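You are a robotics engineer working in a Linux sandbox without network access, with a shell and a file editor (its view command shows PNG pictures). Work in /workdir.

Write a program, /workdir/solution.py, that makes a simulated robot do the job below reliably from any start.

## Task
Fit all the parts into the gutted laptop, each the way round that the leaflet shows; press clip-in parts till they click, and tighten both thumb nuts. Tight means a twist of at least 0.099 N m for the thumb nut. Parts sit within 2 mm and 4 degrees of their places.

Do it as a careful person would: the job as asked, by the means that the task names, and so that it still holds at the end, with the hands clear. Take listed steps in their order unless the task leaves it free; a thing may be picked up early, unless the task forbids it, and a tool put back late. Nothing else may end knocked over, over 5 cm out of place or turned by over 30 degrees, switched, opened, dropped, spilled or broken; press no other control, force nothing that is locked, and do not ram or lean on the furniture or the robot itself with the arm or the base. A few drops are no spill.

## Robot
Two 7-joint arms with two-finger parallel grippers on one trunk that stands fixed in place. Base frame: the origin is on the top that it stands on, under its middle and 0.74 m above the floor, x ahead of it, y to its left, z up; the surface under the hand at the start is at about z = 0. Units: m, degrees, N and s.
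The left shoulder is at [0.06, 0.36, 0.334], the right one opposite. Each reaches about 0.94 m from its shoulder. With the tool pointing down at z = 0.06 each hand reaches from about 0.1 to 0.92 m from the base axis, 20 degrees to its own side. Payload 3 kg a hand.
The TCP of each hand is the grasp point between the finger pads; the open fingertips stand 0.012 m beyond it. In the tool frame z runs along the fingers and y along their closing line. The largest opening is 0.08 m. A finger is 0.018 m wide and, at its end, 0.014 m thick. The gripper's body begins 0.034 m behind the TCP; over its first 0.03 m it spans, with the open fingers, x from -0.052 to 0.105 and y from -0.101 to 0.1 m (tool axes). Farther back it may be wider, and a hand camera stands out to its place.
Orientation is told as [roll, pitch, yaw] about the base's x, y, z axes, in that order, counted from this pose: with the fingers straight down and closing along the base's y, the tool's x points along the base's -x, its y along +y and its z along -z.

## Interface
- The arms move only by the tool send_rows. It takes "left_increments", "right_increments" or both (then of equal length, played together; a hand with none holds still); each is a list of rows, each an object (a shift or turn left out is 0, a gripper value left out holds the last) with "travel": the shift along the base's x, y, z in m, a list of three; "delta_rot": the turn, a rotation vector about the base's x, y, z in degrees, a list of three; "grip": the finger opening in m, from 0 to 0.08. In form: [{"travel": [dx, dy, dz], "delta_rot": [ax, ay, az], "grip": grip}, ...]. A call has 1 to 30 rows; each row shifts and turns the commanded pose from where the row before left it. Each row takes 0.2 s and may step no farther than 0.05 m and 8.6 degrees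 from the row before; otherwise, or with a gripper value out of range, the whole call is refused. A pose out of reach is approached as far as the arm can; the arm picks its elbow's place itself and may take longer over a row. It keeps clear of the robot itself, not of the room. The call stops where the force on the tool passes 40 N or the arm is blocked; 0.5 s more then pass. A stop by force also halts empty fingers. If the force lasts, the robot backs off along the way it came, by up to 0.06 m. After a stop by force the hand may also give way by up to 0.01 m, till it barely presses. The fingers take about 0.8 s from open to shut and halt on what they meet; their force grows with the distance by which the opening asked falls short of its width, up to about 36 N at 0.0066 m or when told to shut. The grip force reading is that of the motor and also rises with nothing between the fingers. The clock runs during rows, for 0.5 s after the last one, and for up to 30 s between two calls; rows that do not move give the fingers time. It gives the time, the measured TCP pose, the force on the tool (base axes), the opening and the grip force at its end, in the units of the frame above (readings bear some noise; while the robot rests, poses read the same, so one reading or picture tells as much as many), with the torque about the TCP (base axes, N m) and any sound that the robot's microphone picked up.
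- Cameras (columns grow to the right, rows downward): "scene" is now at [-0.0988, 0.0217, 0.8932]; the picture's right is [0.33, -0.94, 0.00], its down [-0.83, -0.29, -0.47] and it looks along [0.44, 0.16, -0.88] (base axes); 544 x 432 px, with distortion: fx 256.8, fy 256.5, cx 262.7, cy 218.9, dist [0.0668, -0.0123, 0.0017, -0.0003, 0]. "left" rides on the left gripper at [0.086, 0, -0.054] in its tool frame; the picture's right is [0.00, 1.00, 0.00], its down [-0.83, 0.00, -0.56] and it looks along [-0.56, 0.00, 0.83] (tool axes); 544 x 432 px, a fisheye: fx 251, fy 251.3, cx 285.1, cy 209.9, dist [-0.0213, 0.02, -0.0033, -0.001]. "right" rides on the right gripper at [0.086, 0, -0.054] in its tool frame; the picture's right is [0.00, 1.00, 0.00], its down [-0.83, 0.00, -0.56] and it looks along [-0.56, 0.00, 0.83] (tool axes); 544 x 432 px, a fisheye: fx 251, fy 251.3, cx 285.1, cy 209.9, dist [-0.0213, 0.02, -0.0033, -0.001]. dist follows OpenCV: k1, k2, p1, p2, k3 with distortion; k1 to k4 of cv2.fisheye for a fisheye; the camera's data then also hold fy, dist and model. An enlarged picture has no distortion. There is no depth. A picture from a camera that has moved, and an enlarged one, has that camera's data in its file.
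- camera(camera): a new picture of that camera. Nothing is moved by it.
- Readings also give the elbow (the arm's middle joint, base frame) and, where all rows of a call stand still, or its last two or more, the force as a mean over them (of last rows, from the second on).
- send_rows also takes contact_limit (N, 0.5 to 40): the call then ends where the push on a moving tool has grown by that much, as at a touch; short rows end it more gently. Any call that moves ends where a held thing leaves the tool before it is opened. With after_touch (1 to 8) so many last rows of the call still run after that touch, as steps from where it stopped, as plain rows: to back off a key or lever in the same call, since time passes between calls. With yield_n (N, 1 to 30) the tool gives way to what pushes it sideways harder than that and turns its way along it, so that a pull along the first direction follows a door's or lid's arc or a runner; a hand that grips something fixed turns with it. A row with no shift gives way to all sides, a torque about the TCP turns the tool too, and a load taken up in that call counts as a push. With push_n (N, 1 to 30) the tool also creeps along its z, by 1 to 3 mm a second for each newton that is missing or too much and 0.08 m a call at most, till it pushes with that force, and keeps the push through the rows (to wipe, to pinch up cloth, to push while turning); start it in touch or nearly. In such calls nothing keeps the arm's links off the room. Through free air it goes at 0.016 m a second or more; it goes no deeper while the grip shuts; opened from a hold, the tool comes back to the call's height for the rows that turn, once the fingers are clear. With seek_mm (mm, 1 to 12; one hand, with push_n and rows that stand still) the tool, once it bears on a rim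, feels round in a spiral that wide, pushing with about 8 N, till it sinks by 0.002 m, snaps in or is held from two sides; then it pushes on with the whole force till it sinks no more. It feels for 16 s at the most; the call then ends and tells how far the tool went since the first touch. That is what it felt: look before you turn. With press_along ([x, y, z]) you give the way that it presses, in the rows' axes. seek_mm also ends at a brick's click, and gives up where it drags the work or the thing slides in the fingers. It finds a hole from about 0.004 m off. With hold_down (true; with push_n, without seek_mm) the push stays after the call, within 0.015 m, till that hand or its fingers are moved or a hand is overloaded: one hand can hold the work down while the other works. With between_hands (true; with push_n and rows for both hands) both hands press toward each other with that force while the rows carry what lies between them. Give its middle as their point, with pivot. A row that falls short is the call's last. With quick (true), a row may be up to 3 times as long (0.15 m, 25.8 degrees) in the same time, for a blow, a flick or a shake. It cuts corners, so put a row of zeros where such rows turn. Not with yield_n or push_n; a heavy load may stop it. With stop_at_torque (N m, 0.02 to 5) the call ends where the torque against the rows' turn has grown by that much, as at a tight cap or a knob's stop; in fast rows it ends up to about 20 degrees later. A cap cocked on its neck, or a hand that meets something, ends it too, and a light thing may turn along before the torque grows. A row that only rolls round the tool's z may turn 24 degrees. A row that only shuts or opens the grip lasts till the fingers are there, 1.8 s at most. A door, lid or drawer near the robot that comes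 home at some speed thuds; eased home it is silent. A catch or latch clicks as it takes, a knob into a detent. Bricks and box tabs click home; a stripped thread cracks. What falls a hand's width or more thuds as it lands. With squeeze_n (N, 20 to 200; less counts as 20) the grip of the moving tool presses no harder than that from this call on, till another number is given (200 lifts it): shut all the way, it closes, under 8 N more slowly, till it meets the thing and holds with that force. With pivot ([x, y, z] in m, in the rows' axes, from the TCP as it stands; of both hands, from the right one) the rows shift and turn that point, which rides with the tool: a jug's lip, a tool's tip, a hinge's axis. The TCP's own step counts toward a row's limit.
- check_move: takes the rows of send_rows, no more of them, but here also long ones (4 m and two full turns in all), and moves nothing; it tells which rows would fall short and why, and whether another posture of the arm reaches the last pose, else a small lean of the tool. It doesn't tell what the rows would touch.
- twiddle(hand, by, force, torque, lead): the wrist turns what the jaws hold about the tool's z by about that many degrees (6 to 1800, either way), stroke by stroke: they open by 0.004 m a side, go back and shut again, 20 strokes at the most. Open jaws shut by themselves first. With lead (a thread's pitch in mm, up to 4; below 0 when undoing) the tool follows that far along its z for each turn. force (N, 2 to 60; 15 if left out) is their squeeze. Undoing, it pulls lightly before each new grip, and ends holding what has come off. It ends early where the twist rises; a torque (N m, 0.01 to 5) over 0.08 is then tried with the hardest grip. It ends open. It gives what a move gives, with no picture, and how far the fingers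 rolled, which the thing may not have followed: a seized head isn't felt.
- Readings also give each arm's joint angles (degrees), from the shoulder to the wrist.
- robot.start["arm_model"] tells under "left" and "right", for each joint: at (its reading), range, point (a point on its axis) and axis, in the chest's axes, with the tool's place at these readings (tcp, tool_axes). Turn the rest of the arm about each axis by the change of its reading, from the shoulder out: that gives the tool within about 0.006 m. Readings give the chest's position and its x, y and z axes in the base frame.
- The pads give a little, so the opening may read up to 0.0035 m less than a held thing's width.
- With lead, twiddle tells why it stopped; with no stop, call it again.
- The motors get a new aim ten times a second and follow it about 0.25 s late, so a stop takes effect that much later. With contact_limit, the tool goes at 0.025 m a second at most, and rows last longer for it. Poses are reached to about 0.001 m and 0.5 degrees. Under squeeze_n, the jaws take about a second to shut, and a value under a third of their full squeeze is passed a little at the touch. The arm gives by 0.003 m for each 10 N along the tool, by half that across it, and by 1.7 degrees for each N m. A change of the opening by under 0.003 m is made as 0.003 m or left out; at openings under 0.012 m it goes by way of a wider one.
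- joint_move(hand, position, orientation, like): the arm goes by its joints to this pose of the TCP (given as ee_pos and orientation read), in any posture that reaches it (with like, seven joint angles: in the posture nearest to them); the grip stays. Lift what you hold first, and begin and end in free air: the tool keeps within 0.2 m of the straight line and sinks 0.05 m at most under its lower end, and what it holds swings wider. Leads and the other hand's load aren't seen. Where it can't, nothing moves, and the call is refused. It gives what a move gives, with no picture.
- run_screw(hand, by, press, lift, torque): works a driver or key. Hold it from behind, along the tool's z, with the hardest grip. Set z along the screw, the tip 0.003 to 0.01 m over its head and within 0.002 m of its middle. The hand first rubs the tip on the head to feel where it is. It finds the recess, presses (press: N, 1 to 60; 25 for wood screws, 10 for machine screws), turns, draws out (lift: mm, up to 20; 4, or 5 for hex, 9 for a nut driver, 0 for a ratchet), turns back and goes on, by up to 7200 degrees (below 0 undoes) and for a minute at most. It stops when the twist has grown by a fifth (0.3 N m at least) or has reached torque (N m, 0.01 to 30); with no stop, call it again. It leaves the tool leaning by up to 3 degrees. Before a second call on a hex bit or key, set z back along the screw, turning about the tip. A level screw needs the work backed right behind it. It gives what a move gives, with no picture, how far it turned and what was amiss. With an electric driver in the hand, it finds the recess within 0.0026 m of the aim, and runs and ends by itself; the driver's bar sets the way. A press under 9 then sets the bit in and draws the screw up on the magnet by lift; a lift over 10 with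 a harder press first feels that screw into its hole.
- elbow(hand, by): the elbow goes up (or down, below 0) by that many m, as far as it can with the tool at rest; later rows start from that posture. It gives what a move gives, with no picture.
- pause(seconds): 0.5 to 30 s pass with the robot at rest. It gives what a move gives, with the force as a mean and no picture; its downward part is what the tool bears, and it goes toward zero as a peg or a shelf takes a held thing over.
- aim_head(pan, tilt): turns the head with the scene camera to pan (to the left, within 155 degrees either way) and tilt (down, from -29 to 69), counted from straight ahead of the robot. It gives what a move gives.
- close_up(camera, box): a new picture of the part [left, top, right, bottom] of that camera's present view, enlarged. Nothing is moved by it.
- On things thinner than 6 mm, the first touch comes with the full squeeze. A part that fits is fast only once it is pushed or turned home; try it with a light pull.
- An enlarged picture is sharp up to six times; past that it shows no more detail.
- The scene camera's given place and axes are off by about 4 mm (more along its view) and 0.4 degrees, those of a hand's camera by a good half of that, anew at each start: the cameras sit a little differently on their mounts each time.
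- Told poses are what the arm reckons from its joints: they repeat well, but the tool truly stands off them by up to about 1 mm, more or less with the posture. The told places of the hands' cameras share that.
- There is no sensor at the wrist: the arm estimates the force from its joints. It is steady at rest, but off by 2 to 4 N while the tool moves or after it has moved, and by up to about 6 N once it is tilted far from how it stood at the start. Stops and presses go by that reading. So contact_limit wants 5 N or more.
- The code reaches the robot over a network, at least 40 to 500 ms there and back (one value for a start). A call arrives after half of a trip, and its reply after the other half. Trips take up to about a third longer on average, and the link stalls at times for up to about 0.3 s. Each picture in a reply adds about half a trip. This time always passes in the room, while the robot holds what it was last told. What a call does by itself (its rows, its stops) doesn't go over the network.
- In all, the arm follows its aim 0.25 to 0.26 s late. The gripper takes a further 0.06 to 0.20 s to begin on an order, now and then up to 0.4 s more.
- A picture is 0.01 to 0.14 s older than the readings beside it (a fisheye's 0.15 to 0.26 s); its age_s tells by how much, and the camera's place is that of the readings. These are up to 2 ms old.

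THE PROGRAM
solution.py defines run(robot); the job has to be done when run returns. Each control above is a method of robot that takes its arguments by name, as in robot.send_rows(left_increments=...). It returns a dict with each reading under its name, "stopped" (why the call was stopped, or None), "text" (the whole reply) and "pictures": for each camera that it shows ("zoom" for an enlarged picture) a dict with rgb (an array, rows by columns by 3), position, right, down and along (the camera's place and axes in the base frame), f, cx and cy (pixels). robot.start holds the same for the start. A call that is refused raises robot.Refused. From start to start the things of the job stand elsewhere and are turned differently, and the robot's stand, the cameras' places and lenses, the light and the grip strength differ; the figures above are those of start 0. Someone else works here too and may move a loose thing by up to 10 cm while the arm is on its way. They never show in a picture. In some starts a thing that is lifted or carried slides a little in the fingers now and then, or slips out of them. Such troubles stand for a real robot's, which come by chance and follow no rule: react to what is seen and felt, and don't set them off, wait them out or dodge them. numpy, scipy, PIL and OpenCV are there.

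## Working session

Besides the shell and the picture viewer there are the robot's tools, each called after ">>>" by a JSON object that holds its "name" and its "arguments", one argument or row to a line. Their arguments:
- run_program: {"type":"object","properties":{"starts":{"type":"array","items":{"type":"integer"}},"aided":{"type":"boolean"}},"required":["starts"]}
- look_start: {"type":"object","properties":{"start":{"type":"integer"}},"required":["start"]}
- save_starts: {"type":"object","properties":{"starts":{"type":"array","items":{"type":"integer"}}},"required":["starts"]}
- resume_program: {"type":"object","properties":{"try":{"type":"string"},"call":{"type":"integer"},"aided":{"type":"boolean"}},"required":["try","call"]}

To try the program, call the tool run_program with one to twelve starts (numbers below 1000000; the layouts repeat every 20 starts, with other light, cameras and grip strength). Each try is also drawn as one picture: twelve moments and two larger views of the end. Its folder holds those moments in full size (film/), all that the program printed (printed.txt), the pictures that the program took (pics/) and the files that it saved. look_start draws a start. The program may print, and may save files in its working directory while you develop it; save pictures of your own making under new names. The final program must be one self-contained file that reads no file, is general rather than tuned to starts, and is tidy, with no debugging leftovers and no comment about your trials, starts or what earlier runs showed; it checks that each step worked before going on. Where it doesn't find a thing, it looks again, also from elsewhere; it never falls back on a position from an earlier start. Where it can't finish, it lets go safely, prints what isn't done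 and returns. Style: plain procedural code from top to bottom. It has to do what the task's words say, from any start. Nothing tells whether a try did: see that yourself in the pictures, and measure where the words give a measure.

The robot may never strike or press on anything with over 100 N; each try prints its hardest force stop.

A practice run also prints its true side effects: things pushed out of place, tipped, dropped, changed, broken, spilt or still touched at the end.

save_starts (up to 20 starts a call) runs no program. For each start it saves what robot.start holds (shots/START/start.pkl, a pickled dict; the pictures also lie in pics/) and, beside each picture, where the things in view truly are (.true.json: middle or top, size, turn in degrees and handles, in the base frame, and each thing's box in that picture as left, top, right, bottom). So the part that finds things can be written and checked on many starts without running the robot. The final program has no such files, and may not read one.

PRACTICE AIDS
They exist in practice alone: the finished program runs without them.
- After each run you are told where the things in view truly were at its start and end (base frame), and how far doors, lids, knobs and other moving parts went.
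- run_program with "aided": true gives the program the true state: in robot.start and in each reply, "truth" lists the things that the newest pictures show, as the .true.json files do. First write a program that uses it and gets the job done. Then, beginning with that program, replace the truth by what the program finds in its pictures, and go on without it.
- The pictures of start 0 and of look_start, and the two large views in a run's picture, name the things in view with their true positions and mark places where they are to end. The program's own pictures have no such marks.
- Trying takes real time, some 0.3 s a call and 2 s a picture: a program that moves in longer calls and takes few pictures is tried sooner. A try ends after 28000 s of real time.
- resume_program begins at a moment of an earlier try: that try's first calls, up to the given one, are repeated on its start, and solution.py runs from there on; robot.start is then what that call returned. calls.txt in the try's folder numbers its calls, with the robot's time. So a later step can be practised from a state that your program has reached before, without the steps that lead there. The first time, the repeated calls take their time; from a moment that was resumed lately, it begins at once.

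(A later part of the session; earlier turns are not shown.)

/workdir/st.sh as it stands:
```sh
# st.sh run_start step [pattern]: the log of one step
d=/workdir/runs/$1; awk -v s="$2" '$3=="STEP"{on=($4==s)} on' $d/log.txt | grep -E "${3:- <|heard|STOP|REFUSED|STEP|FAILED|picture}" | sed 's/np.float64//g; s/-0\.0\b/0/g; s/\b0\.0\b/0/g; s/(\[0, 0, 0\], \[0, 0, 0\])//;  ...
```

>>> {"name": "run_program", "arguments": {
  "starts": [120,121,122,124,125,126,128,130,132,133,134,135]
}}

```text
start 120: the program ran to its end; ended at 2756 s after 1639 calls; force stops 0; side effects: none; picture: runs/070_start120/film.png
truly, at the start (base frame, m): gutted laptop middle [0.338, 0.308, 0.009], turned -85.0 degrees; main board middle [0.189, 0.72, 0.018], turned 116.0 degrees; heat sink middle [0.376, 0.605, 0.009], turned -77.0 degrees; cooling fan middle [0.371, 0.789, 0.005], turned -166.0 degrees; port board middle [0.431, -0.2, 0.005], turned 54.0 degrees; laptop speaker middle [0.427, -0.115, 0.005], turned -104.0 degrees; laptop speaker middle [0.459, -0.012, 0.005], turned -17.0 degrees; processor middle [0.27, -0.03, 0.015], turned -93.0 degrees; ram module middle [0.267, 0.044, 0.016], turned -93.0 degrees; ram module middle [0.329, 0.041, 0.016], turned -93.0 degrees; solid state stick middle [0.327, -0.057, 0.016], turned -93.0 degrees; wifi card middle [0.267, -0.09, 0.016], turned -93.0 degrees; coin cell middle [0.319, -0.129, 0.016], turned -93.0 degrees; thumb nut middle [0.195, -0.165, 0.005], turned 28.0 degrees; thumb nut middle [0.185, -0.056, 0.005], turned -23.0 degrees; charging jack middle [0.451, 0.104, 0.006], turned 8.0 degrees
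truly, at the end (base frame, m): gutted laptop middle [0.337, 0.308, 0.009], turned -85.0 degrees; main board middle [0.374, 0.279, 0.022], turned -85.0 degrees; heat sink middle [0.387, 0.398, 0.019], turned -85.0 degrees; cooling fan middle [0.381, 0.435, 0.015], turned -85.0 degrees; port board middle [0.32, 0.444, 0.017], turned -85.0 degrees; laptop speaker middle [0.255, 0.45, 0.015], turned 94.0 degrees; laptop speaker middle [0.28, 0.154, 0.015], turned -85.0 degrees; processor middle [0.384, 0.348, 0.019], turned -85.0 degrees; ram module middle [0.353, 0.239, 0.02], turned -85.0 degrees; ram module middle [0.403, 0.243, 0.02], turned -85.0 degrees; solid state stick middle [0.329, 0.331, 0.02], turned -85.0 degrees; wifi card middle [0.409, 0.193, 0.02], turned -86.0 degrees; coin cell middle [0.359, 0.189, 0.02], turned -90.0 degrees; charging jack middle [0.422, 0.157, 0.016], turned -85.0 degrees; hinge cover middle [0.447, 0.26, 0.015], turned 95.0 degrees; hinge cover middle [0.437, 0.374, 0.015], turned 95.0 degrees
12 hinge cover has slid too far in fingers.; 16 battery is not where it was.

start 121: the program ran to its end; ended at 2702 s after 1783 calls; force stops 0; side effects: none; picture: runs/070_start121/film.png
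truly, at the start (base frame, m): gutted laptop middle [0.295, 0.154, 0.009], turned -93.0 degrees; main board middle [0.177, 0.535, 0.018], turned -169.0 degrees; heat sink middle [0.379, 0.459, 0.009], turned -79.0 degrees; port board middle [0.524, -0.016, 0.005], turned 170.0 degrees; laptop speaker middle [0.555, -0.175, 0.005], turned -68.0 degrees; laptop speaker middle [0.359, -0.115, 0.005], turned 141.0 degrees; processor middle [0.145, -0.186, 0.015], turned -66.0 degrees; ram module middle [0.11, -0.121, 0.016], turned -66.0 degrees; ram module middle [0.167, -0.096, 0.016], turned -66.0 degrees; solid state stick middle [0.208, -0.185, 0.016], turned -66.0 degrees; wifi card middle [0.169, -0.241, 0.016], turned -66.0 degrees; coin cell middle [0.233, -0.252, 0.016], turned -66.0 degrees; thumb nut middle [0.384, -0.172, 0.005], turned 27.0 degrees; thumb nut middle [0.446, -0.063, 0.005], turned -48.0 degrees; hinge cover middle [0.443, -0.186, 0.005], turned 112.0 degrees; hinge cover middle [0.581, -0.074, 0.005], turned 92.0 degrees
truly, at the end (base frame, m): gutted laptop middle [0.295, 0.155, 0.009], turned -94.0 degrees; main board middle [0.328, 0.121, 0.022], turned -93.0 degrees; heat sink middle [0.359, 0.238, 0.019], turned -94.0 degrees; cooling fan middle [0.357, 0.274, 0.015], turned -93.0 degrees; port board middle [0.298, 0.292, 0.017], turned -93.0 degrees; laptop speaker middle [0.217, 0.011, 0.015], turned -94.0 degrees; laptop speaker middle [0.234, 0.307, 0.015], turned -93.0 degrees; ram module middle [0.351, 0.082, 0.02], turned -93.0 degrees; ram module middle [0.301, 0.085, 0.02], turned -93.0 degrees; solid state stick middle [0.291, 0.18, 0.02], turned -93.0 degrees; wifi card middle [0.35, 0.031, 0.02], turned -93.0 degrees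; coin cell middle [0.3, 0.034, 0.02], turned -68.0 degrees; thumb nut middle [0.378, 0.186, 0.028], turned 133.0 degrees; thumb nut middle [0.318, 0.19, 0.028], turned 22.0 degrees; hinge cover middle [0.404, 0.205, 0.015], turned 86.0 degrees; hinge cover middle [0.397, 0.092, 0.015], turned 86.0 degrees
2 solid state stick is not where it was.; 2 Looking all over table for solid state stick.; 10 thumb nut is not where it was.; 13 hinge cover has slid too far in fingers. x2

start 122: the program ran to its end; ended at 2672 s after 1667 calls; force stops 0; side effects: none; picture: runs/070_start122/film.png
truly, at the start (base frame, m): gutted laptop middle [0.315, 0.211, 0.009], turned -88.0 degrees; main board middle [0.353, 0.708, 0.017], turned 1.0 degrees; heat sink middle [0.418, 0.508, 0.009], turned -125.0 degrees; port board middle [0.65, -0.04, 0.005], turned 178.0 degrees; laptop speaker middle [0.658, -0.127, 0.005], turned 117.0 degrees; laptop speaker middle [0.503, 0.011, 0.005], turned 105.0 degrees; processor middle [0.247, -0.118, 0.015], turned -91.0 degrees; ram module middle [0.243, -0.044, 0.016], turned -91.0 degrees; ram module middle [0.305, -0.046, 0.016], turned -91.0 degrees; solid state stick middle [0.305, -0.144, 0.016], turned -91.0 degrees; wifi card middle [0.246, -0.178, 0.016], turned -91.0 degrees; coin cell middle [0.299, -0.216, 0.016], turned -91.0 degrees; thumb nut middle [0.513, 0.163, 0.005], turned -116.0 degrees; charging jack middle [0.18, -0.006, 0.006], turned 133.0 degrees; hinge cover middle [0.407, -0.112, 0.005], turned 74.0 degrees; hinge cover middle [0.392, -0.023, 0.005], turned 111.0 degrees
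truly, at the end (base frame, m): gutted laptop middle [0.355, 0.215, 0.009], turned -89.0 degrees; main board middle [0.389, 0.184, 0.022], turned -89.0 degrees; heat sink middle [0.41, 0.302, 0.019], turned -88.0 degrees; cooling fan middle [0.406, 0.338, 0.015], turned -89.0 degrees; port board middle [0.346, 0.352, 0.017], turned -87.0 degrees; laptop speaker middle [0.288, 0.065, 0.015], turned -89.0 degrees; laptop speaker middle [0.283, 0.361, 0.015], turned 91.0 degrees; ram module middle [0.366, 0.145, 0.02], turned -89.0 degrees; ram module middle [0.416, 0.146, 0.02], turned -89.0 degrees; solid state stick middle [0.348, 0.239, 0.02], turned -89.0 degrees; wifi card middle [0.419, 0.095, 0.02], turned -89.0 degrees; thumb nut middle [0.374, 0.251, 0.028], turned 17.0 degrees; hinge cover middle [0.461, 0.16, 0.015], turned 91.0 degrees; hinge cover middle [0.459, 0.274, 0.015], turned 91.0 degrees; slim hard disk middle [0.287, 0.128, 0.014], turned -89.0 degrees; flat battery pack middle [0.284, 0.257, 0.015], turned -89.0 degrees

start 124: the program ran to its end; ended at 3105 s after 1726 calls; force stops 0; side effects: none; picture: runs/070_start124/film.png
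truly, at the start (base frame, m): gutted laptop middle [0.311, 0.165, 0.009], turned -94.0 degrees; main board middle [0.307, 0.627, 0.014], turned -21.0 degrees; heat sink middle [0.41, 0.435, 0.009], turned -90.0 degrees; cooling fan middle [0.569, 0.655, 0.005], turned 179.0 degrees; port board middle [0.564, 0.02, 0.005], turned 19.0 degrees; laptop speaker middle [0.573, -0.117, 0.005], turned -97.0 degrees; laptop speaker middle [0.385, -0.123, 0.005], turned -72.0 degrees; processor middle [0.234, -0.148, 0.015], turned -94.0 degrees; ram module middle [0.233, -0.074, 0.016], turned -94.0 degrees; ram module middle [0.294, -0.078, 0.016], turned -94.0 degrees; solid state stick middle [0.29, -0.176, 0.016], turned -94.0 degrees; wifi card middle [0.23, -0.208, 0.016], turned -94.0 degrees; coin cell middle [0.282, -0.248, 0.016], turned -94.0 degrees; thumb nut middle [0.348, -0.046, 0.005], turned -68.0 degrees; thumb nut middle [0.155, -0.176, 0.005], turned 170.0 degrees; charging jack middle [0.651, -0.182, 0.006], turned 57.0 degrees
truly, at the end (base frame, m): gutted laptop middle [0.311, 0.166, 0.009], turned -94.0 degrees; main board middle [0.344, 0.132, 0.022], turned -94.0 degrees; heat sink middle [0.375, 0.249, 0.019], turned -94.0 degrees; cooling fan middle [0.373, 0.285, 0.015], turned -94.0 degrees; port board middle [0.314, 0.303, 0.017], turned -93.0 degrees; laptop speaker middle [0.232, 0.022, 0.015], turned -93.0 degrees; laptop speaker middle [0.251, 0.317, 0.015], turned -94.0 degrees; ram module middle [0.317, 0.096, 0.02], turned -94.0 degrees; ram module middle [0.367, 0.093, 0.02], turned -93.0 degrees; solid state stick middle [0.307, 0.19, 0.02], turned -94.0 degrees; wifi card middle [0.366, 0.042, 0.02], turned -94.0 degrees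; coin cell middle [0.316, 0.045, 0.02], turned -97.0 degrees; thumb nut middle [0.334, 0.201, 0.028], turned -88.0 degrees; charging jack middle [0.373, 0.004, 0.016], turned -94.0 degrees; hinge cover middle [0.413, 0.102, 0.015], turned -94.0 degrees; hinge cover middle [0.42, 0.216, 0.015], turned 86.0 degrees
10 thumb nut does not go home.; 15 right arm was stopped: stopped (right hand): held thing left; 15 hard disk does not lie right in its place.; 16 right arm was stopped: stopped (right hand): held thing left; 16 Looking all over table for battery.; 16 Part of table is not seen: left hand has no clear way to its

start 125: the program ran to its end; ended at 2498 s after 1581 calls; force stops 0; side effects: none; picture: runs/070_start125/film.png
truly, at the start (base frame, m): gutted laptop middle [0.359, 0.304, 0.009], turned -89.0 degrees; main board middle [0.268, 0.786, 0.009], turned -8.0 degrees; heat sink middle [0.411, 0.62, 0.009], turned -107.0 degrees; cooling fan middle [0.449, 0.771, 0.005], turned 24.0 degrees; port board middle [0.503, -0.081, 0.005], turned 82.0 degrees; laptop speaker middle [0.569, 0.282, 0.005], turned -108.0 degrees; laptop speaker middle [0.459, -0.183, 0.005], turned 147.0 degrees; processor middle [0.251, -0.015, 0.015], turned -93.0 degrees; ram module middle [0.25, 0.06, 0.016], turned -93.0 degrees; ram module middle [0.312, 0.056, 0.016], turned -93.0 degrees; solid state stick middle [0.308, -0.042, 0.016], turned -93.0 degrees; wifi card middle [0.248, -0.074, 0.016], turned -93.0 degrees; coin cell middle [0.299, -0.114, 0.016], turned -93.0 degrees; thumb nut middle [0.171, 0.015, 0.005], turned -130.0 degrees; charging jack middle [0.273, -0.175, 0.006], turned 55.0 degrees; hinge cover middle [0.089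, 0.133, 0.005], turned -48.0 degrees
truly, at the end (base frame, m): gutted laptop middle [0.358, 0.307, 0.009], turned -89.0 degrees; main board middle [0.392, 0.276, 0.022], turned -89.0 degrees; heat sink middle [0.413, 0.395, 0.019], turned -89.0 degrees; cooling fan middle [0.41, 0.431, 0.015], turned -89.0 degrees; port board middle [0.35, 0.445, 0.017], turned -89.0 degrees; laptop speaker middle [0.289, 0.158, 0.015], turned 91.0 degrees; laptop speaker middle [0.285, 0.455, 0.015], turned 91.0 degrees; processor middle [0.407, 0.345, 0.019], turned -89.0 degrees; ram module middle [0.368, 0.238, 0.02], turned -89.0 degrees; ram module middle [0.418, 0.239, 0.02], turned -89.0 degrees; solid state stick middle [0.351, 0.332, 0.02], turned -89.0 degrees; wifi card middle [0.421, 0.188, 0.02], turned -89.0 degrees; coin cell middle [0.371, 0.187, 0.02], turned -95.0 degrees; thumb nut middle [0.377, 0.344, 0.028], turned -146.0 degrees; charging jack middle [0.432, 0.15, 0.016], turned -89.0 degrees; hinge cover middle [0.464, 0.252, 0.015], turned -89.0 degrees

start 126: the program ran to its end; ended at 3756 s after 1883 calls; force stops 1, the hardest at 40 N; side effects: none; picture: runs/070_start126/film.png
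truly, at the start (base frame, m): gutted laptop middle [0.331, 0.196, 0.009], turned -90.0 degrees; main board middle [0.375, 0.692, 0.015], turned 93.0 degrees; heat sink middle [0.413, 0.459, 0.009], turned -99.0 degrees; cooling fan middle [0.401, 0.6, 0.005], turned -94.0 degrees; port board middle [0.532, -0.238, 0.005], turned -174.0 degrees; laptop speaker middle [0.42, -0.232, 0.005], turned -46.0 degrees; laptop speaker middle [0.646, -0.005, 0.005], turned 156.0 degrees; processor middle [0.266, -0.12, 0.015], turned -94.0 degrees; ram module middle [0.265, -0.046, 0.016], turned -94.0 degrees; ram module middle [0.327, -0.05, 0.016], turned -94.0 degrees; solid state stick middle [0.322, -0.148, 0.016], turned -94.0 degrees; wifi card middle [0.262, -0.18, 0.016], turned -94.0 degrees; coin cell middle [0.313, -0.22, 0.016], turned -94.0 degrees; thumb nut middle [0.574, 0.012, 0.005], turned -36.0 degrees; charging jack middle [0.643, -0.085, 0.006], turned -124.0 degrees; hinge cover middle [0.118, -0.064, 0.005], turned -41.0 degrees
truly, at the end (base frame, m): gutted laptop middle [0.325, 0.194, 0.009], turned -90.0 degrees; main board middle [0.36, 0.163, 0.022], turned -89.0 degrees; heat sink middle [0.382, 0.281, 0.019], turned -89.0 degrees; cooling fan middle [0.378, 0.317, 0.015], turned -90.0 degrees; port board middle [0.318, 0.331, 0.017], turned -90.0 degrees; laptop speaker middle [0.254, 0.341, 0.015], turned 90.0 degrees; laptop speaker middle [0.256, 0.045, 0.015], turned -90.0 degrees; ram module middle [0.336, 0.124, 0.02], turned -89.0 degrees; ram module middle [0.386, 0.125, 0.02], turned -89.0 degrees; solid state stick middle [0.319, 0.218, 0.02], turned -89.0 degrees; wifi card middle [0.389, 0.074, 0.02], turned -89.0 degrees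; thumb nut middle [0.345, 0.23, 0.028], turned 36.0 degrees; charging jack middle [0.399, 0.037, 0.016], turned -90.0 degrees; hinge cover middle [0.43, 0.252, 0.015], turned 90.0 degrees; hinge cover middle [0.431, 0.138, 0.015], turned -90.0 degrees; slim hard disk middle [0.256, 0.109, 0.014], turned -90.0 degrees
FAILED 10 thumb nut
10 left hand was stopped: stopped in row 4 (left hand): held th; 10 thumb nut does not go home. x9; 13 hinge cover has slid too far in fingers.

start 128: the program ran to its end; ended at 2806 s after 1760 calls; force stops 0; side effects: none; picture: runs/070_start128/film.png
truly, at the start (base frame, m): gutted laptop middle [0.295, 0.212, 0.009], turned -89.0 degrees; main board middle [0.306, 0.665, 0.016], turned -155.0 degrees; heat sink middle [0.372, 0.48, 0.009], turned -80.0 degrees; cooling fan middle [0.363, 0.619, 0.005], turned -75.0 degrees; port board middle [0.448, -0.157, 0.005], turned 58.0 degrees; laptop speaker middle [0.474, -0.061, 0.005], turned 118.0 degrees; laptop speaker middle [0.111, 0.123, 0.005], turned 19.0 degrees; processor middle [0.207, -0.132, 0.015], turned -91.0 degrees; ram module middle [0.202, -0.058, 0.016], turned -91.0 degrees; ram module middle [0.264, -0.059, 0.016], turned -91.0 degrees; solid state stick middle [0.265, -0.157, 0.016], turned -91.0 degrees; wifi card middle [0.207, -0.192, 0.016], turned -91.0 degrees; coin cell middle [0.26, -0.229, 0.016], turned -91.0 degrees; thumb nut middle [0.559, 0.042, 0.005], turned 111.0 degrees; charging jack middle [0.397, -0.039, 0.006], turned -176.0 degrees; hinge cover middle [0.355, 0.007, 0.005], turned 179.0 degrees
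truly, at the end (base frame, m): gutted laptop middle [0.306, 0.203, 0.009], turned -91.0 degrees; main board middle [0.34, 0.17, 0.022], turned -91.0 degrees; heat sink middle [0.365, 0.289, 0.019], turned -90.0 degrees; cooling fan middle [0.362, 0.325, 0.015], turned -91.0 degrees; port board middle [0.303, 0.341, 0.017], turned -91.0 degrees; laptop speaker middle [0.234, 0.056, 0.015], turned 89.0 degrees; laptop speaker middle [0.239, 0.352, 0.015], turned 89.0 degrees; ram module middle [0.315, 0.133, 0.02], turned -91.0 degrees; ram module middle [0.365, 0.132, 0.02], turned -91.0 degrees; solid state stick middle [0.301, 0.227, 0.02], turned -91.0 degrees; wifi card middle [0.366, 0.081, 0.02], turned -91.0 degrees; thumb nut middle [0.327, 0.239, 0.028], turned -149.0 degrees; charging jack middle [0.376, 0.044, 0.016], turned -91.0 degrees; hinge cover middle [0.41, 0.145, 0.015], turned -91.0 degrees; hinge cover middle [0.412, 0.259, 0.015], turned -91.0 degrees; slim hard disk middle [0.235, 0.12, 0.014], turned -91.0 degrees
0 right camera does not see laptop where it was.; 6 coin cell has slid too far in fingers.; 7 left arm was stopped: stopped (left hand): held thing left t; 7 cooling fan does not lie right in its place.

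start 130: the program ran to its end; ended at 2784 s after 1822 calls; force stops 1, the hardest at 40 N; side effects: none; picture: runs/070_start130/film.png
truly, at the start (base frame, m): gutted laptop middle [0.289, 0.047, 0.009], turned -90.0 degrees; main board middle [0.291, 0.545, 0.016], turned -40.0 degrees; heat sink middle [0.351, 0.315, 0.009], turned -81.0 degrees; cooling fan middle [0.345, 0.482, 0.005], turned -81.0 degrees; port board middle [0.453, -0.299, 0.005], turned 17.0 degrees; laptop speaker middle [0.353, -0.449, 0.005], turned -113.0 degrees; laptop speaker middle [0.45, -0.199, 0.005], turned 46.0 degrees; processor middle [0.204, -0.274, 0.015], turned -88.0 degrees; ram module middle [0.195, -0.2, 0.016], turned -88.0 degrees; ram module middle [0.257, -0.198, 0.016], turned -88.0 degrees; solid state stick middle [0.263, -0.295, 0.016], turned -88.0 degrees; wifi card middle [0.207, -0.334, 0.016], turned -88.0 degrees; coin cell middle [0.262, -0.368, 0.016], turned -88.0 degrees; hinge cover middle [0.074, -0.219, 0.005], turned -47.0 degrees; hinge cover middle [0.015, -0.093, 0.005], turned -140.0 degrees; slim hard disk middle [0.355, -0.252, 0.004], turned -4.0 degrees
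truly, at the end (base frame, m): gutted laptop middle [0.289, 0.048, 0.009], turned -90.0 degrees; main board middle [0.324, 0.016, 0.022], turned -90.0 degrees; heat sink middle [0.347, 0.135, 0.019], turned -90.0 degrees; cooling fan middle [0.343, 0.17, 0.015], turned -90.0 degrees; port board middle [0.283, 0.185, 0.017], turned -89.0 degrees; laptop speaker middle [0.219, 0.195, 0.015], turned -90.0 degrees; laptop speaker middle [0.22, -0.1, 0.015], turned 90.0 degrees; ram module middle [0.3, -0.022, 0.02], turned -90.0 degrees; ram module middle [0.35, -0.022, 0.02], turned -90.0 degrees; solid state stick middle [0.284, 0.072, 0.02], turned -90.0 degrees; wifi card middle [0.352, -0.073, 0.02], turned -90.0 degrees; hinge cover middle [0.394, 0.105, 0.015], turned -90.0 degrees; hinge cover middle [0.395, -0.009, 0.015], turned 90.0 degrees; slim hard disk middle [0.22, -0.038, 0.014], turned -90.0 degrees; flat battery pack middle [0.219, 0.091, 0.015], turned -90.0 degrees
13 hinge cover has slid too far in fingers.

start 132: the program ran to its end; ended at 2489 s after 1581 calls; force stops 0; side effects: none; picture: runs/070_start132/film.png
truly, at the start (base frame, m): gutted laptop middle [0.346, 0.073, 0.009], turned -92.0 degrees; main board middle [0.367, 0.551, 0.015], turned -81.0 degrees; heat sink middle [0.405, 0.342, 0.009], turned -90.0 degrees; cooling fan middle [0.407, 0.461, 0.005], turned -86.0 degrees; port board middle [0.376, -0.249, 0.005], turned -109.0 degrees; laptop speaker middle [0.631, -0.024, 0.005], turned 178.0 degrees; laptop speaker middle [0.517, -0.058, 0.005], turned 101.0 degrees; processor middle [0.244, -0.274, 0.015], turned -91.0 degrees; ram module middle [0.239, -0.2, 0.016], turned -91.0 degrees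; ram module middle [0.301, -0.201, 0.016], turned -91.0 degrees; solid state stick middle [0.301, -0.299, 0.016], turned -91.0 degrees; wifi card middle [0.242, -0.334, 0.016], turned -91.0 degrees; coin cell middle [0.295, -0.371, 0.016], turned -91.0 degrees; thumb nut middle [0.516, 0.0, 0.005], turned -167.0 degrees; charging jack middle [0.178, -0.274, 0.006], turned -15.0 degrees; hinge cover middle [0.294, -0.444, 0.005], turned 147.0 degrees
truly, at the end (base frame, m): gutted laptop middle [0.345, 0.072, 0.009], turned -92.0 degrees; main board middle [0.378, 0.039, 0.022], turned -91.0 degrees; heat sink middle [0.404, 0.156, 0.019], turned -91.0 degrees; cooling fan middle [0.402, 0.193, 0.015], turned -92.0 degrees; port board middle [0.343, 0.209, 0.017], turned -92.0 degrees; laptop speaker middle [0.278, 0.222, 0.015], turned -92.0 degrees; laptop speaker middle [0.27, -0.074, 0.015], turned 88.0 degrees; processor middle [0.396, 0.107, 0.019], turned -91.0 degrees; ram module middle [0.353, 0.002, 0.02], turned -91.0 degrees; ram module middle [0.403, 0.001, 0.02], turned -91.0 degrees; solid state stick middle [0.339, 0.096, 0.02], turned -91.0 degrees; wifi card middle [0.404, -0.05, 0.02], turned -91.0 degrees; coin cell middle [0.354, -0.049, 0.02], turned -117.0 degrees; thumb nut middle [0.426, 0.106, 0.028], turned 174.0 degrees; hinge cover middle [0.451, 0.126, 0.015], turned 88.0 degrees; hinge cover middle [0.448, 0.012, 0.015], turned -92.0 degrees
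14 charging jack is not where it was.; 15 right hand was stopped: stopped in row 4 (right hand): held ; 15 left arm was stopped: stopped (left hand): held thing left t

start 133: the program ran to its end; ended at 2820 s after 1779 calls; force stops 0; side effects: none; picture: runs/070_start133/film.png
truly, at the start (base frame, m): gutted laptop middle [0.285, 0.26, 0.009], turned -90.0 degrees; main board middle [0.124, 0.599, 0.016], turned 142.0 degrees; heat sink middle [0.354, 0.567, 0.009], turned -100.0 degrees; cooling fan middle [0.347, 0.776, 0.005], turned 142.0 degrees; port board middle [0.4, -0.081, 0.005], turned -16.0 degrees; laptop speaker middle [0.45, 0.033, 0.005], turned -60.0 degrees; laptop speaker middle [0.556, -0.127, 0.005], turned -150.0 degrees; processor middle [0.245, -0.059, 0.015], turned -86.0 degrees; ram module middle [0.234, 0.014, 0.016], turned -86.0 degrees; ram module middle [0.296, 0.019, 0.016], turned -86.0 degrees; solid state stick middle [0.305, -0.079, 0.016], turned -86.0 degrees; wifi card middle [0.25, -0.119, 0.016], turned -86.0 degrees; coin cell middle [0.306, -0.151, 0.016], turned -86.0 degrees; hinge cover middle [0.43, 0.247, 0.005], turned 71.0 degrees; hinge cover middle [0.136, -0.062, 0.005], turned -23.0 degrees; slim hard disk middle [0.533, 0.014, 0.004], turned 99.0 degrees
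truly, at the end (base frame, m): gutted laptop middle [0.307, 0.262, 0.009], turned -91.0 degrees; main board middle [0.341, 0.229, 0.022], turned -90.0 degrees; heat sink middle [0.365, 0.348, 0.019], turned -89.0 degrees; cooling fan middle [0.362, 0.385, 0.015], turned -91.0 degrees; port board middle [0.302, 0.399, 0.017], turned -89.0 degrees; laptop speaker middle [0.239, 0.411, 0.015], turned -91.0 degrees; laptop speaker middle [0.235, 0.115, 0.015], turned -91.0 degrees; processor middle [0.357, 0.297, 0.019], turned -90.0 degrees; ram module middle [0.316, 0.192, 0.02], turned -90.0 degrees; ram module middle [0.366, 0.191, 0.02], turned -90.0 degrees; solid state stick middle [0.301, 0.286, 0.02], turned -91.0 degrees; wifi card middle [0.368, 0.14, 0.02], turned -91.0 degrees; coin cell middle [0.318, 0.141, 0.02], turned -83.0 degrees; hinge cover middle [0.413, 0.318, 0.015], turned -91.0 degrees; hinge cover middle [0.411, 0.204, 0.015], turned 89.0 degrees; slim hard disk middle [0.236, 0.178, 0.014], turned -91.0 degrees

start 134: the program ran to its end; ended at 2852 s after 1818 calls; force stops 0; side effects: none; picture: runs/070_start134/film.png
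truly, at the start (base frame, m): gutted laptop middle [0.324, 0.324, 0.009], turned -89.0 degrees; main board middle [0.234, 0.754, 0.018], turned 76.0 degrees; heat sink middle [0.431, 0.593, 0.009], turned -105.0 degrees; cooling fan middle [0.427, 0.819, 0.005], turned 166.0 degrees; port board middle [0.407, -0.003, 0.005], turned -126.0 degrees; laptop speaker middle [0.512, -0.089, 0.005], turned -3.0 degrees; laptop speaker middle [0.427, 0.086, 0.005], turned 86.0 degrees; processor middle [0.249, -0.012, 0.015], turned -90.0 degrees; ram module middle [0.243, 0.062, 0.016], turned -90.0 degrees; ram module middle [0.305, 0.062, 0.016], turned -90.0 degrees; solid state stick middle [0.307, -0.036, 0.016], turned -90.0 degrees; wifi card middle [0.249, -0.072, 0.016], turned -90.0 degrees; coin cell middle [0.303, -0.108, 0.016], turned -90.0 degrees; thumb nut middle [0.554, 0.235, 0.005], turned -85.0 degrees; charging jack middle [0.691, 0.169, 0.006], turned -122.0 degrees; hinge cover middle [0.08, -0.087, 0.005], turned -159.0 degrees
truly, at the end (base frame, m): gutted laptop middle [0.371, 0.306, 0.009], turned -88.0 degrees; main board middle [0.406, 0.274, 0.022], turned -88.0 degrees; heat sink middle [0.426, 0.393, 0.019], turned -88.0 degrees; cooling fan middle [0.422, 0.43, 0.015], turned -89.0 degrees; port board middle [0.361, 0.443, 0.017], turned -88.0 degrees; laptop speaker middle [0.305, 0.155, 0.015], turned 92.0 degrees; laptop speaker middle [0.297, 0.451, 0.015], turned -88.0 degrees; ram module middle [0.383, 0.236, 0.02], turned -88.0 degrees; ram module middle [0.433, 0.237, 0.02], turned -88.0 degrees; solid state stick middle [0.365, 0.329, 0.02], turned -88.0 degrees; wifi card middle [0.437, 0.186, 0.02], turned -88.0 degrees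; thumb nut middle [0.45, 0.343, 0.028], turned -126.0 degrees; charging jack middle [0.447, 0.15, 0.016], turned -88.0 degrees; hinge cover middle [0.474, 0.365, 0.015], turned -88.0 degrees; hinge cover middle [0.477, 0.251, 0.015], turned -88.0 degrees; slim hard disk middle [0.303, 0.219, 0.014], turned -88.0 degrees
0 right hand does not feel laptop's floor.; 12 hinge cover has slid too far in fingers. x3

start 135: the program ran to its end; ended at 5098 s after 2465 calls; force stops 1, the hardest at 40 N; side effects: none; picture: runs/070_start135/film.png
truly, at the start (base frame, m): gutted laptop middle [0.282, 0.206, 0.009], turned -91.0 degrees; heat sink middle [0.331, 0.481, 0.009], turned -95.0 degrees; port board middle [0.303, -0.131, 0.005], turned -106.0 degrees; laptop speaker middle [0.463, -0.188, 0.005], turned -49.0 degrees; laptop speaker middle [0.337, -0.037, 0.005], turned 159.0 degrees; processor middle [0.147, -0.118, 0.015], turned -92.0 degrees; ram module middle [0.144, -0.044, 0.016], turned -92.0 degrees; ram module middle [0.206, -0.045, 0.016], turned -92.0 degrees; solid state stick middle [0.205, -0.143, 0.016], turned -92.0 degrees; wifi card middle [0.146, -0.178, 0.016], turned -92.0 degrees; coin cell middle [0.199, -0.215, 0.016], turned -92.0 degrees; thumb nut middle [0.512, -0.096, 0.005], turned -5.0 degrees; charging jack middle [-0.062, 0.09, 0.006], turned 42.0 degrees; hinge cover middle [0.403, -0.151, 0.005], turned 105.0 degrees; hinge cover middle [0.29, -0.267, 0.005], turned -138.0 degrees; slim hard disk middle [0.428, -0.063, 0.004], turned -100.0 degrees
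truly, at the end (base frame, m): gutted laptop middle [0.282, 0.205, 0.009], turned -91.0 degrees; main board middle [0.315, 0.173, 0.022], turned -91.0 degrees; heat sink middle [0.341, 0.29, 0.019], turned -91.0 degrees; cooling fan middle [0.338, 0.327, 0.015], turned -91.0 degrees; port board middle [0.279, 0.343, 0.017], turned -91.0 degrees; laptop speaker middle [0.209, 0.058, 0.015], turned -91.0 degrees; laptop speaker middle [0.215, 0.354, 0.015], turned 89.0 degrees; ram module middle [0.291, 0.135, 0.02], turned -91.0 degrees; ram module middle [0.341, 0.134, 0.02], turned -91.0 degrees; solid state stick middle [0.276, 0.229, 0.02], turned -91.0 degrees; wifi card middle [0.184, -0.177, 0.007], turned -90.0 degrees; coin cell middle [0.292, 0.084, 0.02], turned -93.0 degrees; thumb nut middle [0.302, 0.241, 0.028], turned -8.0 degrees; charging jack middle [0.351, 0.046, 0.016], turned -91.0 degrees; hinge cover middle [0.388, 0.26, 0.015], turned 89.0 degrees; hinge cover middle [0.386, 0.146, 0.015], turned -91.0 degrees
FAILED 3 wifi card
3 left hand was stopped: stopped in row 4 (left hand): held th; 3 Looking all over table for wifi card. x18; 3 wifi card is nowhere to be seen. x9; 11 right arm was stopped: stopped (right hand): held thing left; 12 hinge cover has slid too far in fingers.; 17 right arm was stopped: stopped (right hand): held thing left
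```

```bash
cd /workdir; W=200 sh st.sh 070_start126 10 ' <|heard|STOP|SAY|twid' | grep -v "<fit_part" | head -50
```

```text
832 <locate ('thumb nut', '(51.76 -221.09 0.05 | 0.01 -0.02 -92.70)')
832 <best_plan None
832 <best_plan (6.5, 'left', -93, '(-5.93 5.93 16.80 | 180.00 -46.00 -45.00)', False, 28)
836 <clear_place (416.00 -32.00 0.00 | 0.00 0.00 -135.00)
857 <pick (0.51 0.10 -0.18 | 0.04 -0.30 -0.23)
862 send l ([-38.2, 0.8, -37.7], [0, -0.1, -0.3]) (455.2 -32.6 46.0) [0.1, 46.2, -0.2] F [1.3, -0.7, 2.5] gap 0 gf 0 STOP stopped in row 4 (left hand): the held thing left the tool; the commanded pose
862 <lay_down TROUBLE the left hand was stopped: stopped in row 4 (left hand): the held thing left the tool; the commanded pose is now the measured one
862 SAY Trouble: the left hand was stopped: stopped in row 4 (left hand): the held thing left the tool; the commanded pose is now the measured one.
867 <locate ('thumb nut', '(437.44 -16.92 0.00 | 0.00 -0.00 -92.40)')
867 <best_plan (0.5, 'left', -92, '(-0.00 -0.00 16.90 | 180.00 0.00 -90.00)', True, 28)
867 <best_plan None
888 <pick (-0.13 0.03 -0.23 | 0.01 0.17 0.07)
911 <set_in -0.7
913 twid l {'by': 720.0, 'lead': 0.8, 'torque': 0.125} (411.3 232.5 41.4) [0.1, 0.1, -89.9] F [0.3, -0.4, 0.7] gap 0.025 gf 0.1 fingers rolled: 720.0 / strokes: 6
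914 twid l {'by': 720.0, 'lead': 0.8, 'torque': 0.125} (410.7 232.8 40.3) [-0.2, 0.1, -90.2] F [1.5, -0.6, 1.3] gap 0.025 gf 0 fingers rolled: 720.0 / strokes: 6
915 twid l {'by': 316.8508962159751, 'lead': 0.8, 'torque': 0.125} (411.2 232.7 39.6) [-0.3, -0.1, 134.0] F [0.2, 0.3, 0.3] gap 0.025 gf 0.1 fingers rolled: 317.0 / strokes: 3
916 twid l {'by': 120, 'lead': 0.8, 'torque': 0.15625, 'force': 36} (411.3 233.5 39.2) [-0.6, 0, 134.0] F [0.7, 0, 1.4] gap 0.0244 gf 0 fingers rolled: 120.0 / strokes: 2
917 <screw_down False
922 <inspect (-0.26 -0.19 -0.15 | 0.09 -0.11 -0.10)
922 <best_plan (0.4, 'left', -90, '(0.00 0.00 16.90 | 180.00 0.00 90.00)', True, 28)
943 twid l {'by': 720.0, 'lead': 0.8, 'torque': 0.125} (411.3 231.4 39.8) [0, -0.3, -89.9] F [3.9, 0.4, -1.0] gap 0.0247 gf 0.1 fingers rolled: 720.0 / strokes: 6
944 twid l {'by': 120, 'lead': 0.8, 'torque': 0.15625, 'force': 36} (410.4 231.7 39.4) [0.3, -0.4, 149.9] F [1.0, -1.2, 1.4] gap 0.0247 gf 0 fingers rolled: 120.0 / strokes: 2
945 <screw_down False
945 <tighten_again False
945 SAY Trouble: the thumb nut does not go home.
952 <inspect (0.70 -0.21 -0.17 | 0.14 -0.03 0.10)
952 <best_plan (0.4, 'left', -90, '(0.00 0.00 16.90 | 180.00 0.00 90.00)', True, 28)
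969 twid l {'by': 720.0, 'lead': 0.8, 'torque': 0.125} (408.1 231.8 40.1) [-0.4, 0.1, -89.2] F [1.8, -2.9, 0.1] gap 0.045 gf 0 fingers rolled: 720.0 / strokes: 6
970 twid l {'by': 120, 'lead': 0.8, 'torque': 0.15625, 'force': 36} (408.2 232.4 40.0) [0.1, -0.6, 150.9] F [1.1, -0.9, 0.4] gap 0.0244 gf 0 fingers rolled: 120.0 / strokes: 2
971 <screw_down False
971 <tighten_again False
971 SAY Trouble: the thumb nut does not go home.
978 <inspect (-0.38 0.62 -0.02 | -0.02 -0.04 -0.02)
978 <best_plan (0.4, 'left', -89, '(0.00 0.00 16.90 | 180.00 0.00 90.00)', True, 28)
995 twid l {'by': 720.0, 'lead': 0.8, 'torque': 0.125} (407.6 232.3 39.5) [0.4, 0.1, -89.6] F [1.5, -0.9, 0.2] gap 0.0247 gf 0.1 fingers rolled: 720.0 / strokes: 6
996 twid l {'by': 120, 'lead': 0.8, 'torque': 0.15625, 'force': 36} (407.9 232.8 39.6) [-0.2, 0.5, 150.4] F [0.9, -0.5, 0.3] gap 0.0244 gf 0.1 fingers rolled: 120.0 / strokes: 2
997 <screw_down False
997 <tighten_again False
997 SAY Trouble: the thumb nut does not go home.
1004 <inspect (-0.66 -0.26 0.03 | 0.01 -0.06 -0.30)
1004 <best_plan (0.5, 'left', -89, '(0.00 0.00 16.90 | 180.00 0.00 90.00)', True, 28)
1020 twid l {'by': 720.0, 'lead': 0.8, 'torque': 0.125} (406.0 230.1 39.9) [-0.4, 0.1, -89.7] F [1.4, 0.4, 0.9] gap 0.025 gf 0.1 fingers rolled: 720.0 / strokes: 6
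1021 twid l {'by': 120.0, 'lead': 0.8, 'torque': 0.125} (405.8 230.8 39.4) [0, -0.4, 150.2] F [0.5, -0.1, 0.2] gap 0.025 gf 0.1 fingers rolled: 120.0 / strokes: 2
1022 twid l {'by': 120, 'lead': 0.8, 'torque': 0.15625, 'force': 36} (406.3 230.3 40.1) [0.1, -0.3, 150.1] F [1.2, -1.1, 1.3] gap 0.0244 gf 0 fingers rolled: 120.0 / strokes: 2
1023 <screw_down False
1023 <tighten_again False
1023 SAY Trouble: the thumb nut does not go home.
1030 <inspect (0.61 -0.41 -0.13 | 0.19 0.07 -0.20)
1030 <best_plan (0.5, 'left', -89, '(0.00 0.00 16.90 | 180.00 0.00 90.00)', True, 28)
1047 twid l {'by': 720.0, 'lead': 0.8, 'torque': 0.125} (406.1 229.9 40.5) [-0.3, -0.1, -89.5] F [1.4, -0.5, 0.7] gap 0.025 gf 0.1 fingers rolled: 720.0 / strokes: 6
```

```bash
cd /workdir; W=200 sh st.sh 070_start135 3 ' <|heard|STOP|SAY|picture' | grep -v "<fit_part" | head -36; W=200 sh st.sh 070_start124 10 ' <|heard|STOP|SAY|twid' | grep -v "<fit_part" | head -30
```

```text
383 picture 65 left [ 0.145 -0.177 0.013] 0.16
383 <locate ('wifi card', '(145.40 -176.92 13.59 | 0.00 -0.00 -91.77)')
383 <best_plan (4.0, 'left', -92, '(-0.00 -1.41 13.60 | -180.00 -15.00 -90.00)', True, 34)
383 <best_plan None
387 picture 66 left [ 0.151 -0.177 0.016] 0.033073967020566836
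392 picture 67 left [ 0.151 -0.177 0.016] 0.033073967020566836
403 send l ([8.4, -0.2, 30.8]) (156.3 -177.3 69.8) [-0.1, 15.1, -1.5] F [-0.2, 0.6, 0.1] gap 0 gf 24.4 STOP stopped in row 4 (left hand): the held thing left the tool; the commanded pose is now the me
403 <pick TROUBLE the left hand was stopped: stopped in row 4 (left hand): the held thing left the tool; the commanded pose is now the measured one
403 SAY Trouble: the left hand was stopped: stopped in row 4 (left hand): the held thing left the tool; the commanded pose is now the measured one.
406 picture 68 left [ 0.158 -0.178 0. ] 0.16
408 picture 69 left [ 0.158 -0.178 0. ] 0.16
411 picture 70 left [0.276 0.708 0. ] 0.16
413 picture 71 left [0.276 0.708 0. ] 0.16
413 SAY Looking all over the table for the wifi card.
415 picture 72 left [0.434 0.662 0. ] 0.27
417 picture 73 left [0.052 0.662 0. ] 0.27
419 picture 74 left [0.434 0.379 0. ] 0.27
422 picture 75 left [0.192 0.379 0. ] 0.27
426 picture 76 left [0.434 0.096 0. ] 0.27
429 picture 77 left [0.052 0.096 0. ] 0.27
432 picture 78 right [ 0.434 -0.188 0. ] 0.27
435 picture 79 right [ 0.052 -0.188 0. ] 0.27
438 picture 80 right [ 0.434 -0.471 0. ] 0.27
441 picture 81 right [ 0.192 -0.471 0. ] 0.27
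445 picture 82 right [ 0.434 -0.754 0. ] 0.27
447 picture 83 right [ 0.052 -0.754 0. ] 0.27
449 picture 84 right [ 0.283 -0.275 0.014] 0.16
451 picture 85 right [ 0.283 -0.275 0.014] 0.16
451 SAY Looking all over the table for the wifi card.
455 picture 86 left [0.434 0.662 0. ] 0.27
457 picture 87 left [0.052 0.662 0. ] 0.27
459 picture 88 left [0.434 0.379 0. ] 0.27
462 picture 89 left [0.192 0.379 0. ] 0.27
466 picture 90 left [0.434 0.096 0. ] 0.27
469 picture 91 left [0.052 0.096 0. ] 0.27
472 picture 92 right [ 0.434 -0.188 0. ] 0.27
847 <locate ('thumb nut', '(155.47 -176.72 -0.48 | 0.01 -0.00 -90.59)')
847 <best_plan (0.4, 'left', 119, '(-0.00 -0.00 16.90 | 180.00 0.00 -90.00)', True, 28)
847 <best_plan None
867 <pick (0.12 0.48 -0.15 | -0.06 0.13 0.26)
889 <set_in 2.6
891 twid l {'by': 720.0, 'lead': 0.8, 'torque': 0.125} (393.8 195.9 43.2) [-1.1, -0.1, -93.5] F [1.4, 1.8, -1.0] gap 0.0248 gf 0 fingers rolled: 720.0 / strokes: 6
892 twid l {'by': 720.0, 'lead': 0.8, 'torque': 0.125} (393.8 196.5 42.2) [-1.2, 0.2, -94.3] F [2.0, 1.9, -1.1] gap 0.0248 gf 0.1 fingers rolled: 720.0 / strokes: 6
893 twid l {'by': 720.0, 'lead': 0.8, 'torque': 0.125} (393.1 196.3 42.2) [-1.3, 0.8, -70.3] F [0.9, 1.5, -0.5] gap 0.0245 gf 0 STOP the twist at the wrist rose to the torque asked for fingers rolled:
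894 twid l {'by': 120, 'lead': 0.8, 'torque': 0.15625, 'force': 36} (393.4 196.2 42.1) [-1.1, 0.8, -75.6] F [1.6, 1.5, -1.0] gap 0.0245 gf 0 STOP the twist at the wrist rose to the torque asked for fi
895 <screw_down True
900 <inspect (-1.43 -0.19 7.16 | 0.40 -1.23 0.07)
900 <best_plan (0.4, 'left', -94, '(0.00 0.00 16.90 | 180.00 0.00 90.00)', True, 28)
914 twid l {'by': 720.0, 'lead': 0.8, 'torque': 0.125} (394.5 196.3 46.9) [0, 0, 86.3] F [0.6, 0.7, 0.7] gap 0 gf 28.1 STOP the jaws are shut, and hold nothing fingers rolled: 0 / strokes: 0 / stopped
915 twid l {'by': 120, 'lead': 0.8, 'torque': 0.15625, 'force': 36} (394.5 196.3 46.9) [0, 0, 86.3] F [0.7, 0.7, 0.6] gap 0 gf 28.4 STOP the jaws are shut, and hold nothing fingers rolled: 0 / strokes
916 <screw_down False
916 <tighten_again False
916 SAY Trouble: the thumb nut does not go home.
923 <inspect (-0.24 -0.00 -0.10 | -0.09 -0.06 -0.40)
923 <best_plan (0.4, 'left', -94, '(0.00 0.00 16.90 | 180.00 0.00 90.00)', True, 28)
941 twid l {'by': 720.0, 'lead': 0.8, 'torque': 0.125} (393.5 195.7 40.3) [-0.1, 0, 10.8] F [0.2, 0.3, 0.3] gap 0.0245 gf 0.1 STOP the twist at the wrist rose to the torque asked for fingers rolled: 3
942 twid l {'by': 120, 'lead': 0.8, 'torque': 0.15625, 'force': 36} (393.2 195.5 40.2) [-0.1, 0.1, 7.2] F [0.9, 0.9, -0.8] gap 0.0245 gf 0.1 STOP the twist at the wrist rose to the torque asked for fi
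943 <screw_down True
943 <tighten_again True
```

```bash
cd /workdir; python dev/t_mont.py 070_start135 66 67 68 69; cp o.png o1.png; W=200 sh st.sh 070_start126 10 'picture' | head -14;  W=200 sh st.sh 070_start124 10 'picture|fit inspect' | tail -14; cat dev/t_mont.py
```

```text
832 picture 150 left [ 0.051 -0.217 0.001] 0.16
836 picture 151 left [0.38 0.072 0. ] 0.3
842 picture 152 left [ 0.052 -0.221 0.007] 0.021315
846 picture 153 left [ 0.052 -0.222 0.007] 0.021315
867 picture 154 left [ 0.447 -0.032 0. ] 0.16
870 picture 155 left [ 0.437 -0.017 0.007] 0.021315
876 picture 156 left [ 0.438 -0.017 0.007] 0.021315
888 picture 157 left [ 0.437 -0.018 0.06 ] 0.021315
890 picture 158 left [0.412 0.233 0.06 ] 0.021315
891 picture 159 left [0.386 0.233 0.027] 0.12
895 picture 160 left [0.412 0.232 0.056] 0.021315
896 picture 161 left [0.386 0.232 0.027] 0.12
901 picture 162 left [0.411 0.232 0.044] 0.021315
902 picture 163 left [0.386 0.232 0.027] 0.12
874 picture 156 left [0.395 0.196 0.056] 0.021315
875 picture 157 left [0.369 0.197 0.026] 0.12
879 picture 158 left [0.395 0.196 0.045] 0.021315
880 picture 159 left [0.368 0.197 0.026] 0.12
899 picture 160 left [0.392 0.203 0.023] 0.12
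900 picture 161 left [0.394 0.195 0.03 ] 0.021315
900 fit inspect v 161 (394.56 195.51 22.46 | -0.15 0.37 -94.06) d (-0.06 0.34 -0.38 | -0.11 0.43 -0.32) ±(0.27 0.24 0.59 | 1.44 1.41 1.87) share 0.37
900 fit inspect v 161 (394.13 196.56 26.19 | 0.00 -0.55 -93.61) d (-1.07 -0.16 0.35 | 0.05 -0.49 0.13) ±(0.26 0.24 0.59 | 1.45 1.42 1.72) share 0.34
900 fit inspect v 161 (394.12 196.92 30.00 | 0.35 -1.29 -93.67) d (-1.43 -0.19 1.16 | 0.40 -1.23 0.07) ±(0.24 0.22 0.45 | 1.38 1.33 1.60) share 0.67
922 picture 162 left [0.394 0.187 0.023] 0.12
923 picture 163 left [0.394 0.195 0.03 ] 0.021315
923 fit inspect v 163 (393.81 195.62 22.79 | -0.14 -0.08 -94.17) d (-0.24 -0.00 -0.10 | -0.09 -0.06 -0.40) ±(0.25 0.20 0.47 | 1.31 1.23 1.59) share 0.89
923 fit inspect v 163 (394.03 194.95 25.27 | 0.45 -1.24 -93.60) d (0.42 0.26 -0.61 | 0.50 -1.21 0.17) ±(0.26 0.21 0.51 | 1.32 1.21 1.64) share 0.77
923 fit inspect v 163 (394.04 194.20 28.42 | -0.53 -0.44 -94.04) d (1.16 0.31 -0.46 | -0.48 -0.42 -0.27) ±(0.25 0.20 0.45 | 1.31 1.30 1.64) share 0.72
from off import *
run=sys.argv[1]; ids=[int(a) for a in sys.argv[2:]]; S=400 if len(ids)>4 else 500
ims=[]
for v,k in zip(views(run,ids),ids):
    i=cv2.resize(bgr(v),(S,S),interpolation=cv2.INTER_AREA); cv2.putText(i,str(k),(5,22),0,0.7,(0,255,255),2); ims.append(i)
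while len(ims)>4 and len(ims)%4: ims.append(0*ims[0])
cv2.imwrite('/workdir/o.png',np.vstack([np.hstack(ims[k:k+4]) for k in range(0,len(ims),4)]))
```

View /workdir/o1.png

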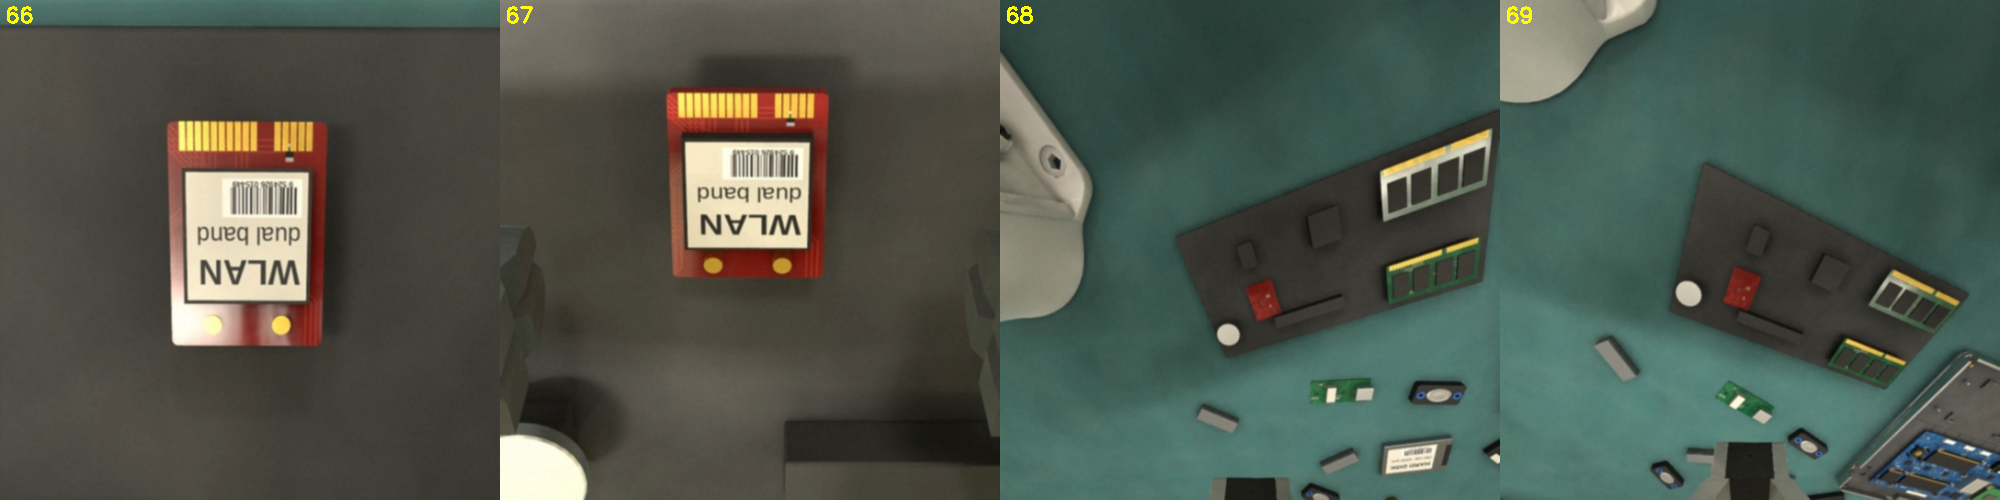

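```bash
cd /workdir; python dev/t_mont.py 070_start126 152 153 155 156 157 162 164 170; cp o.png o1.png
```

```text
(no output)
```

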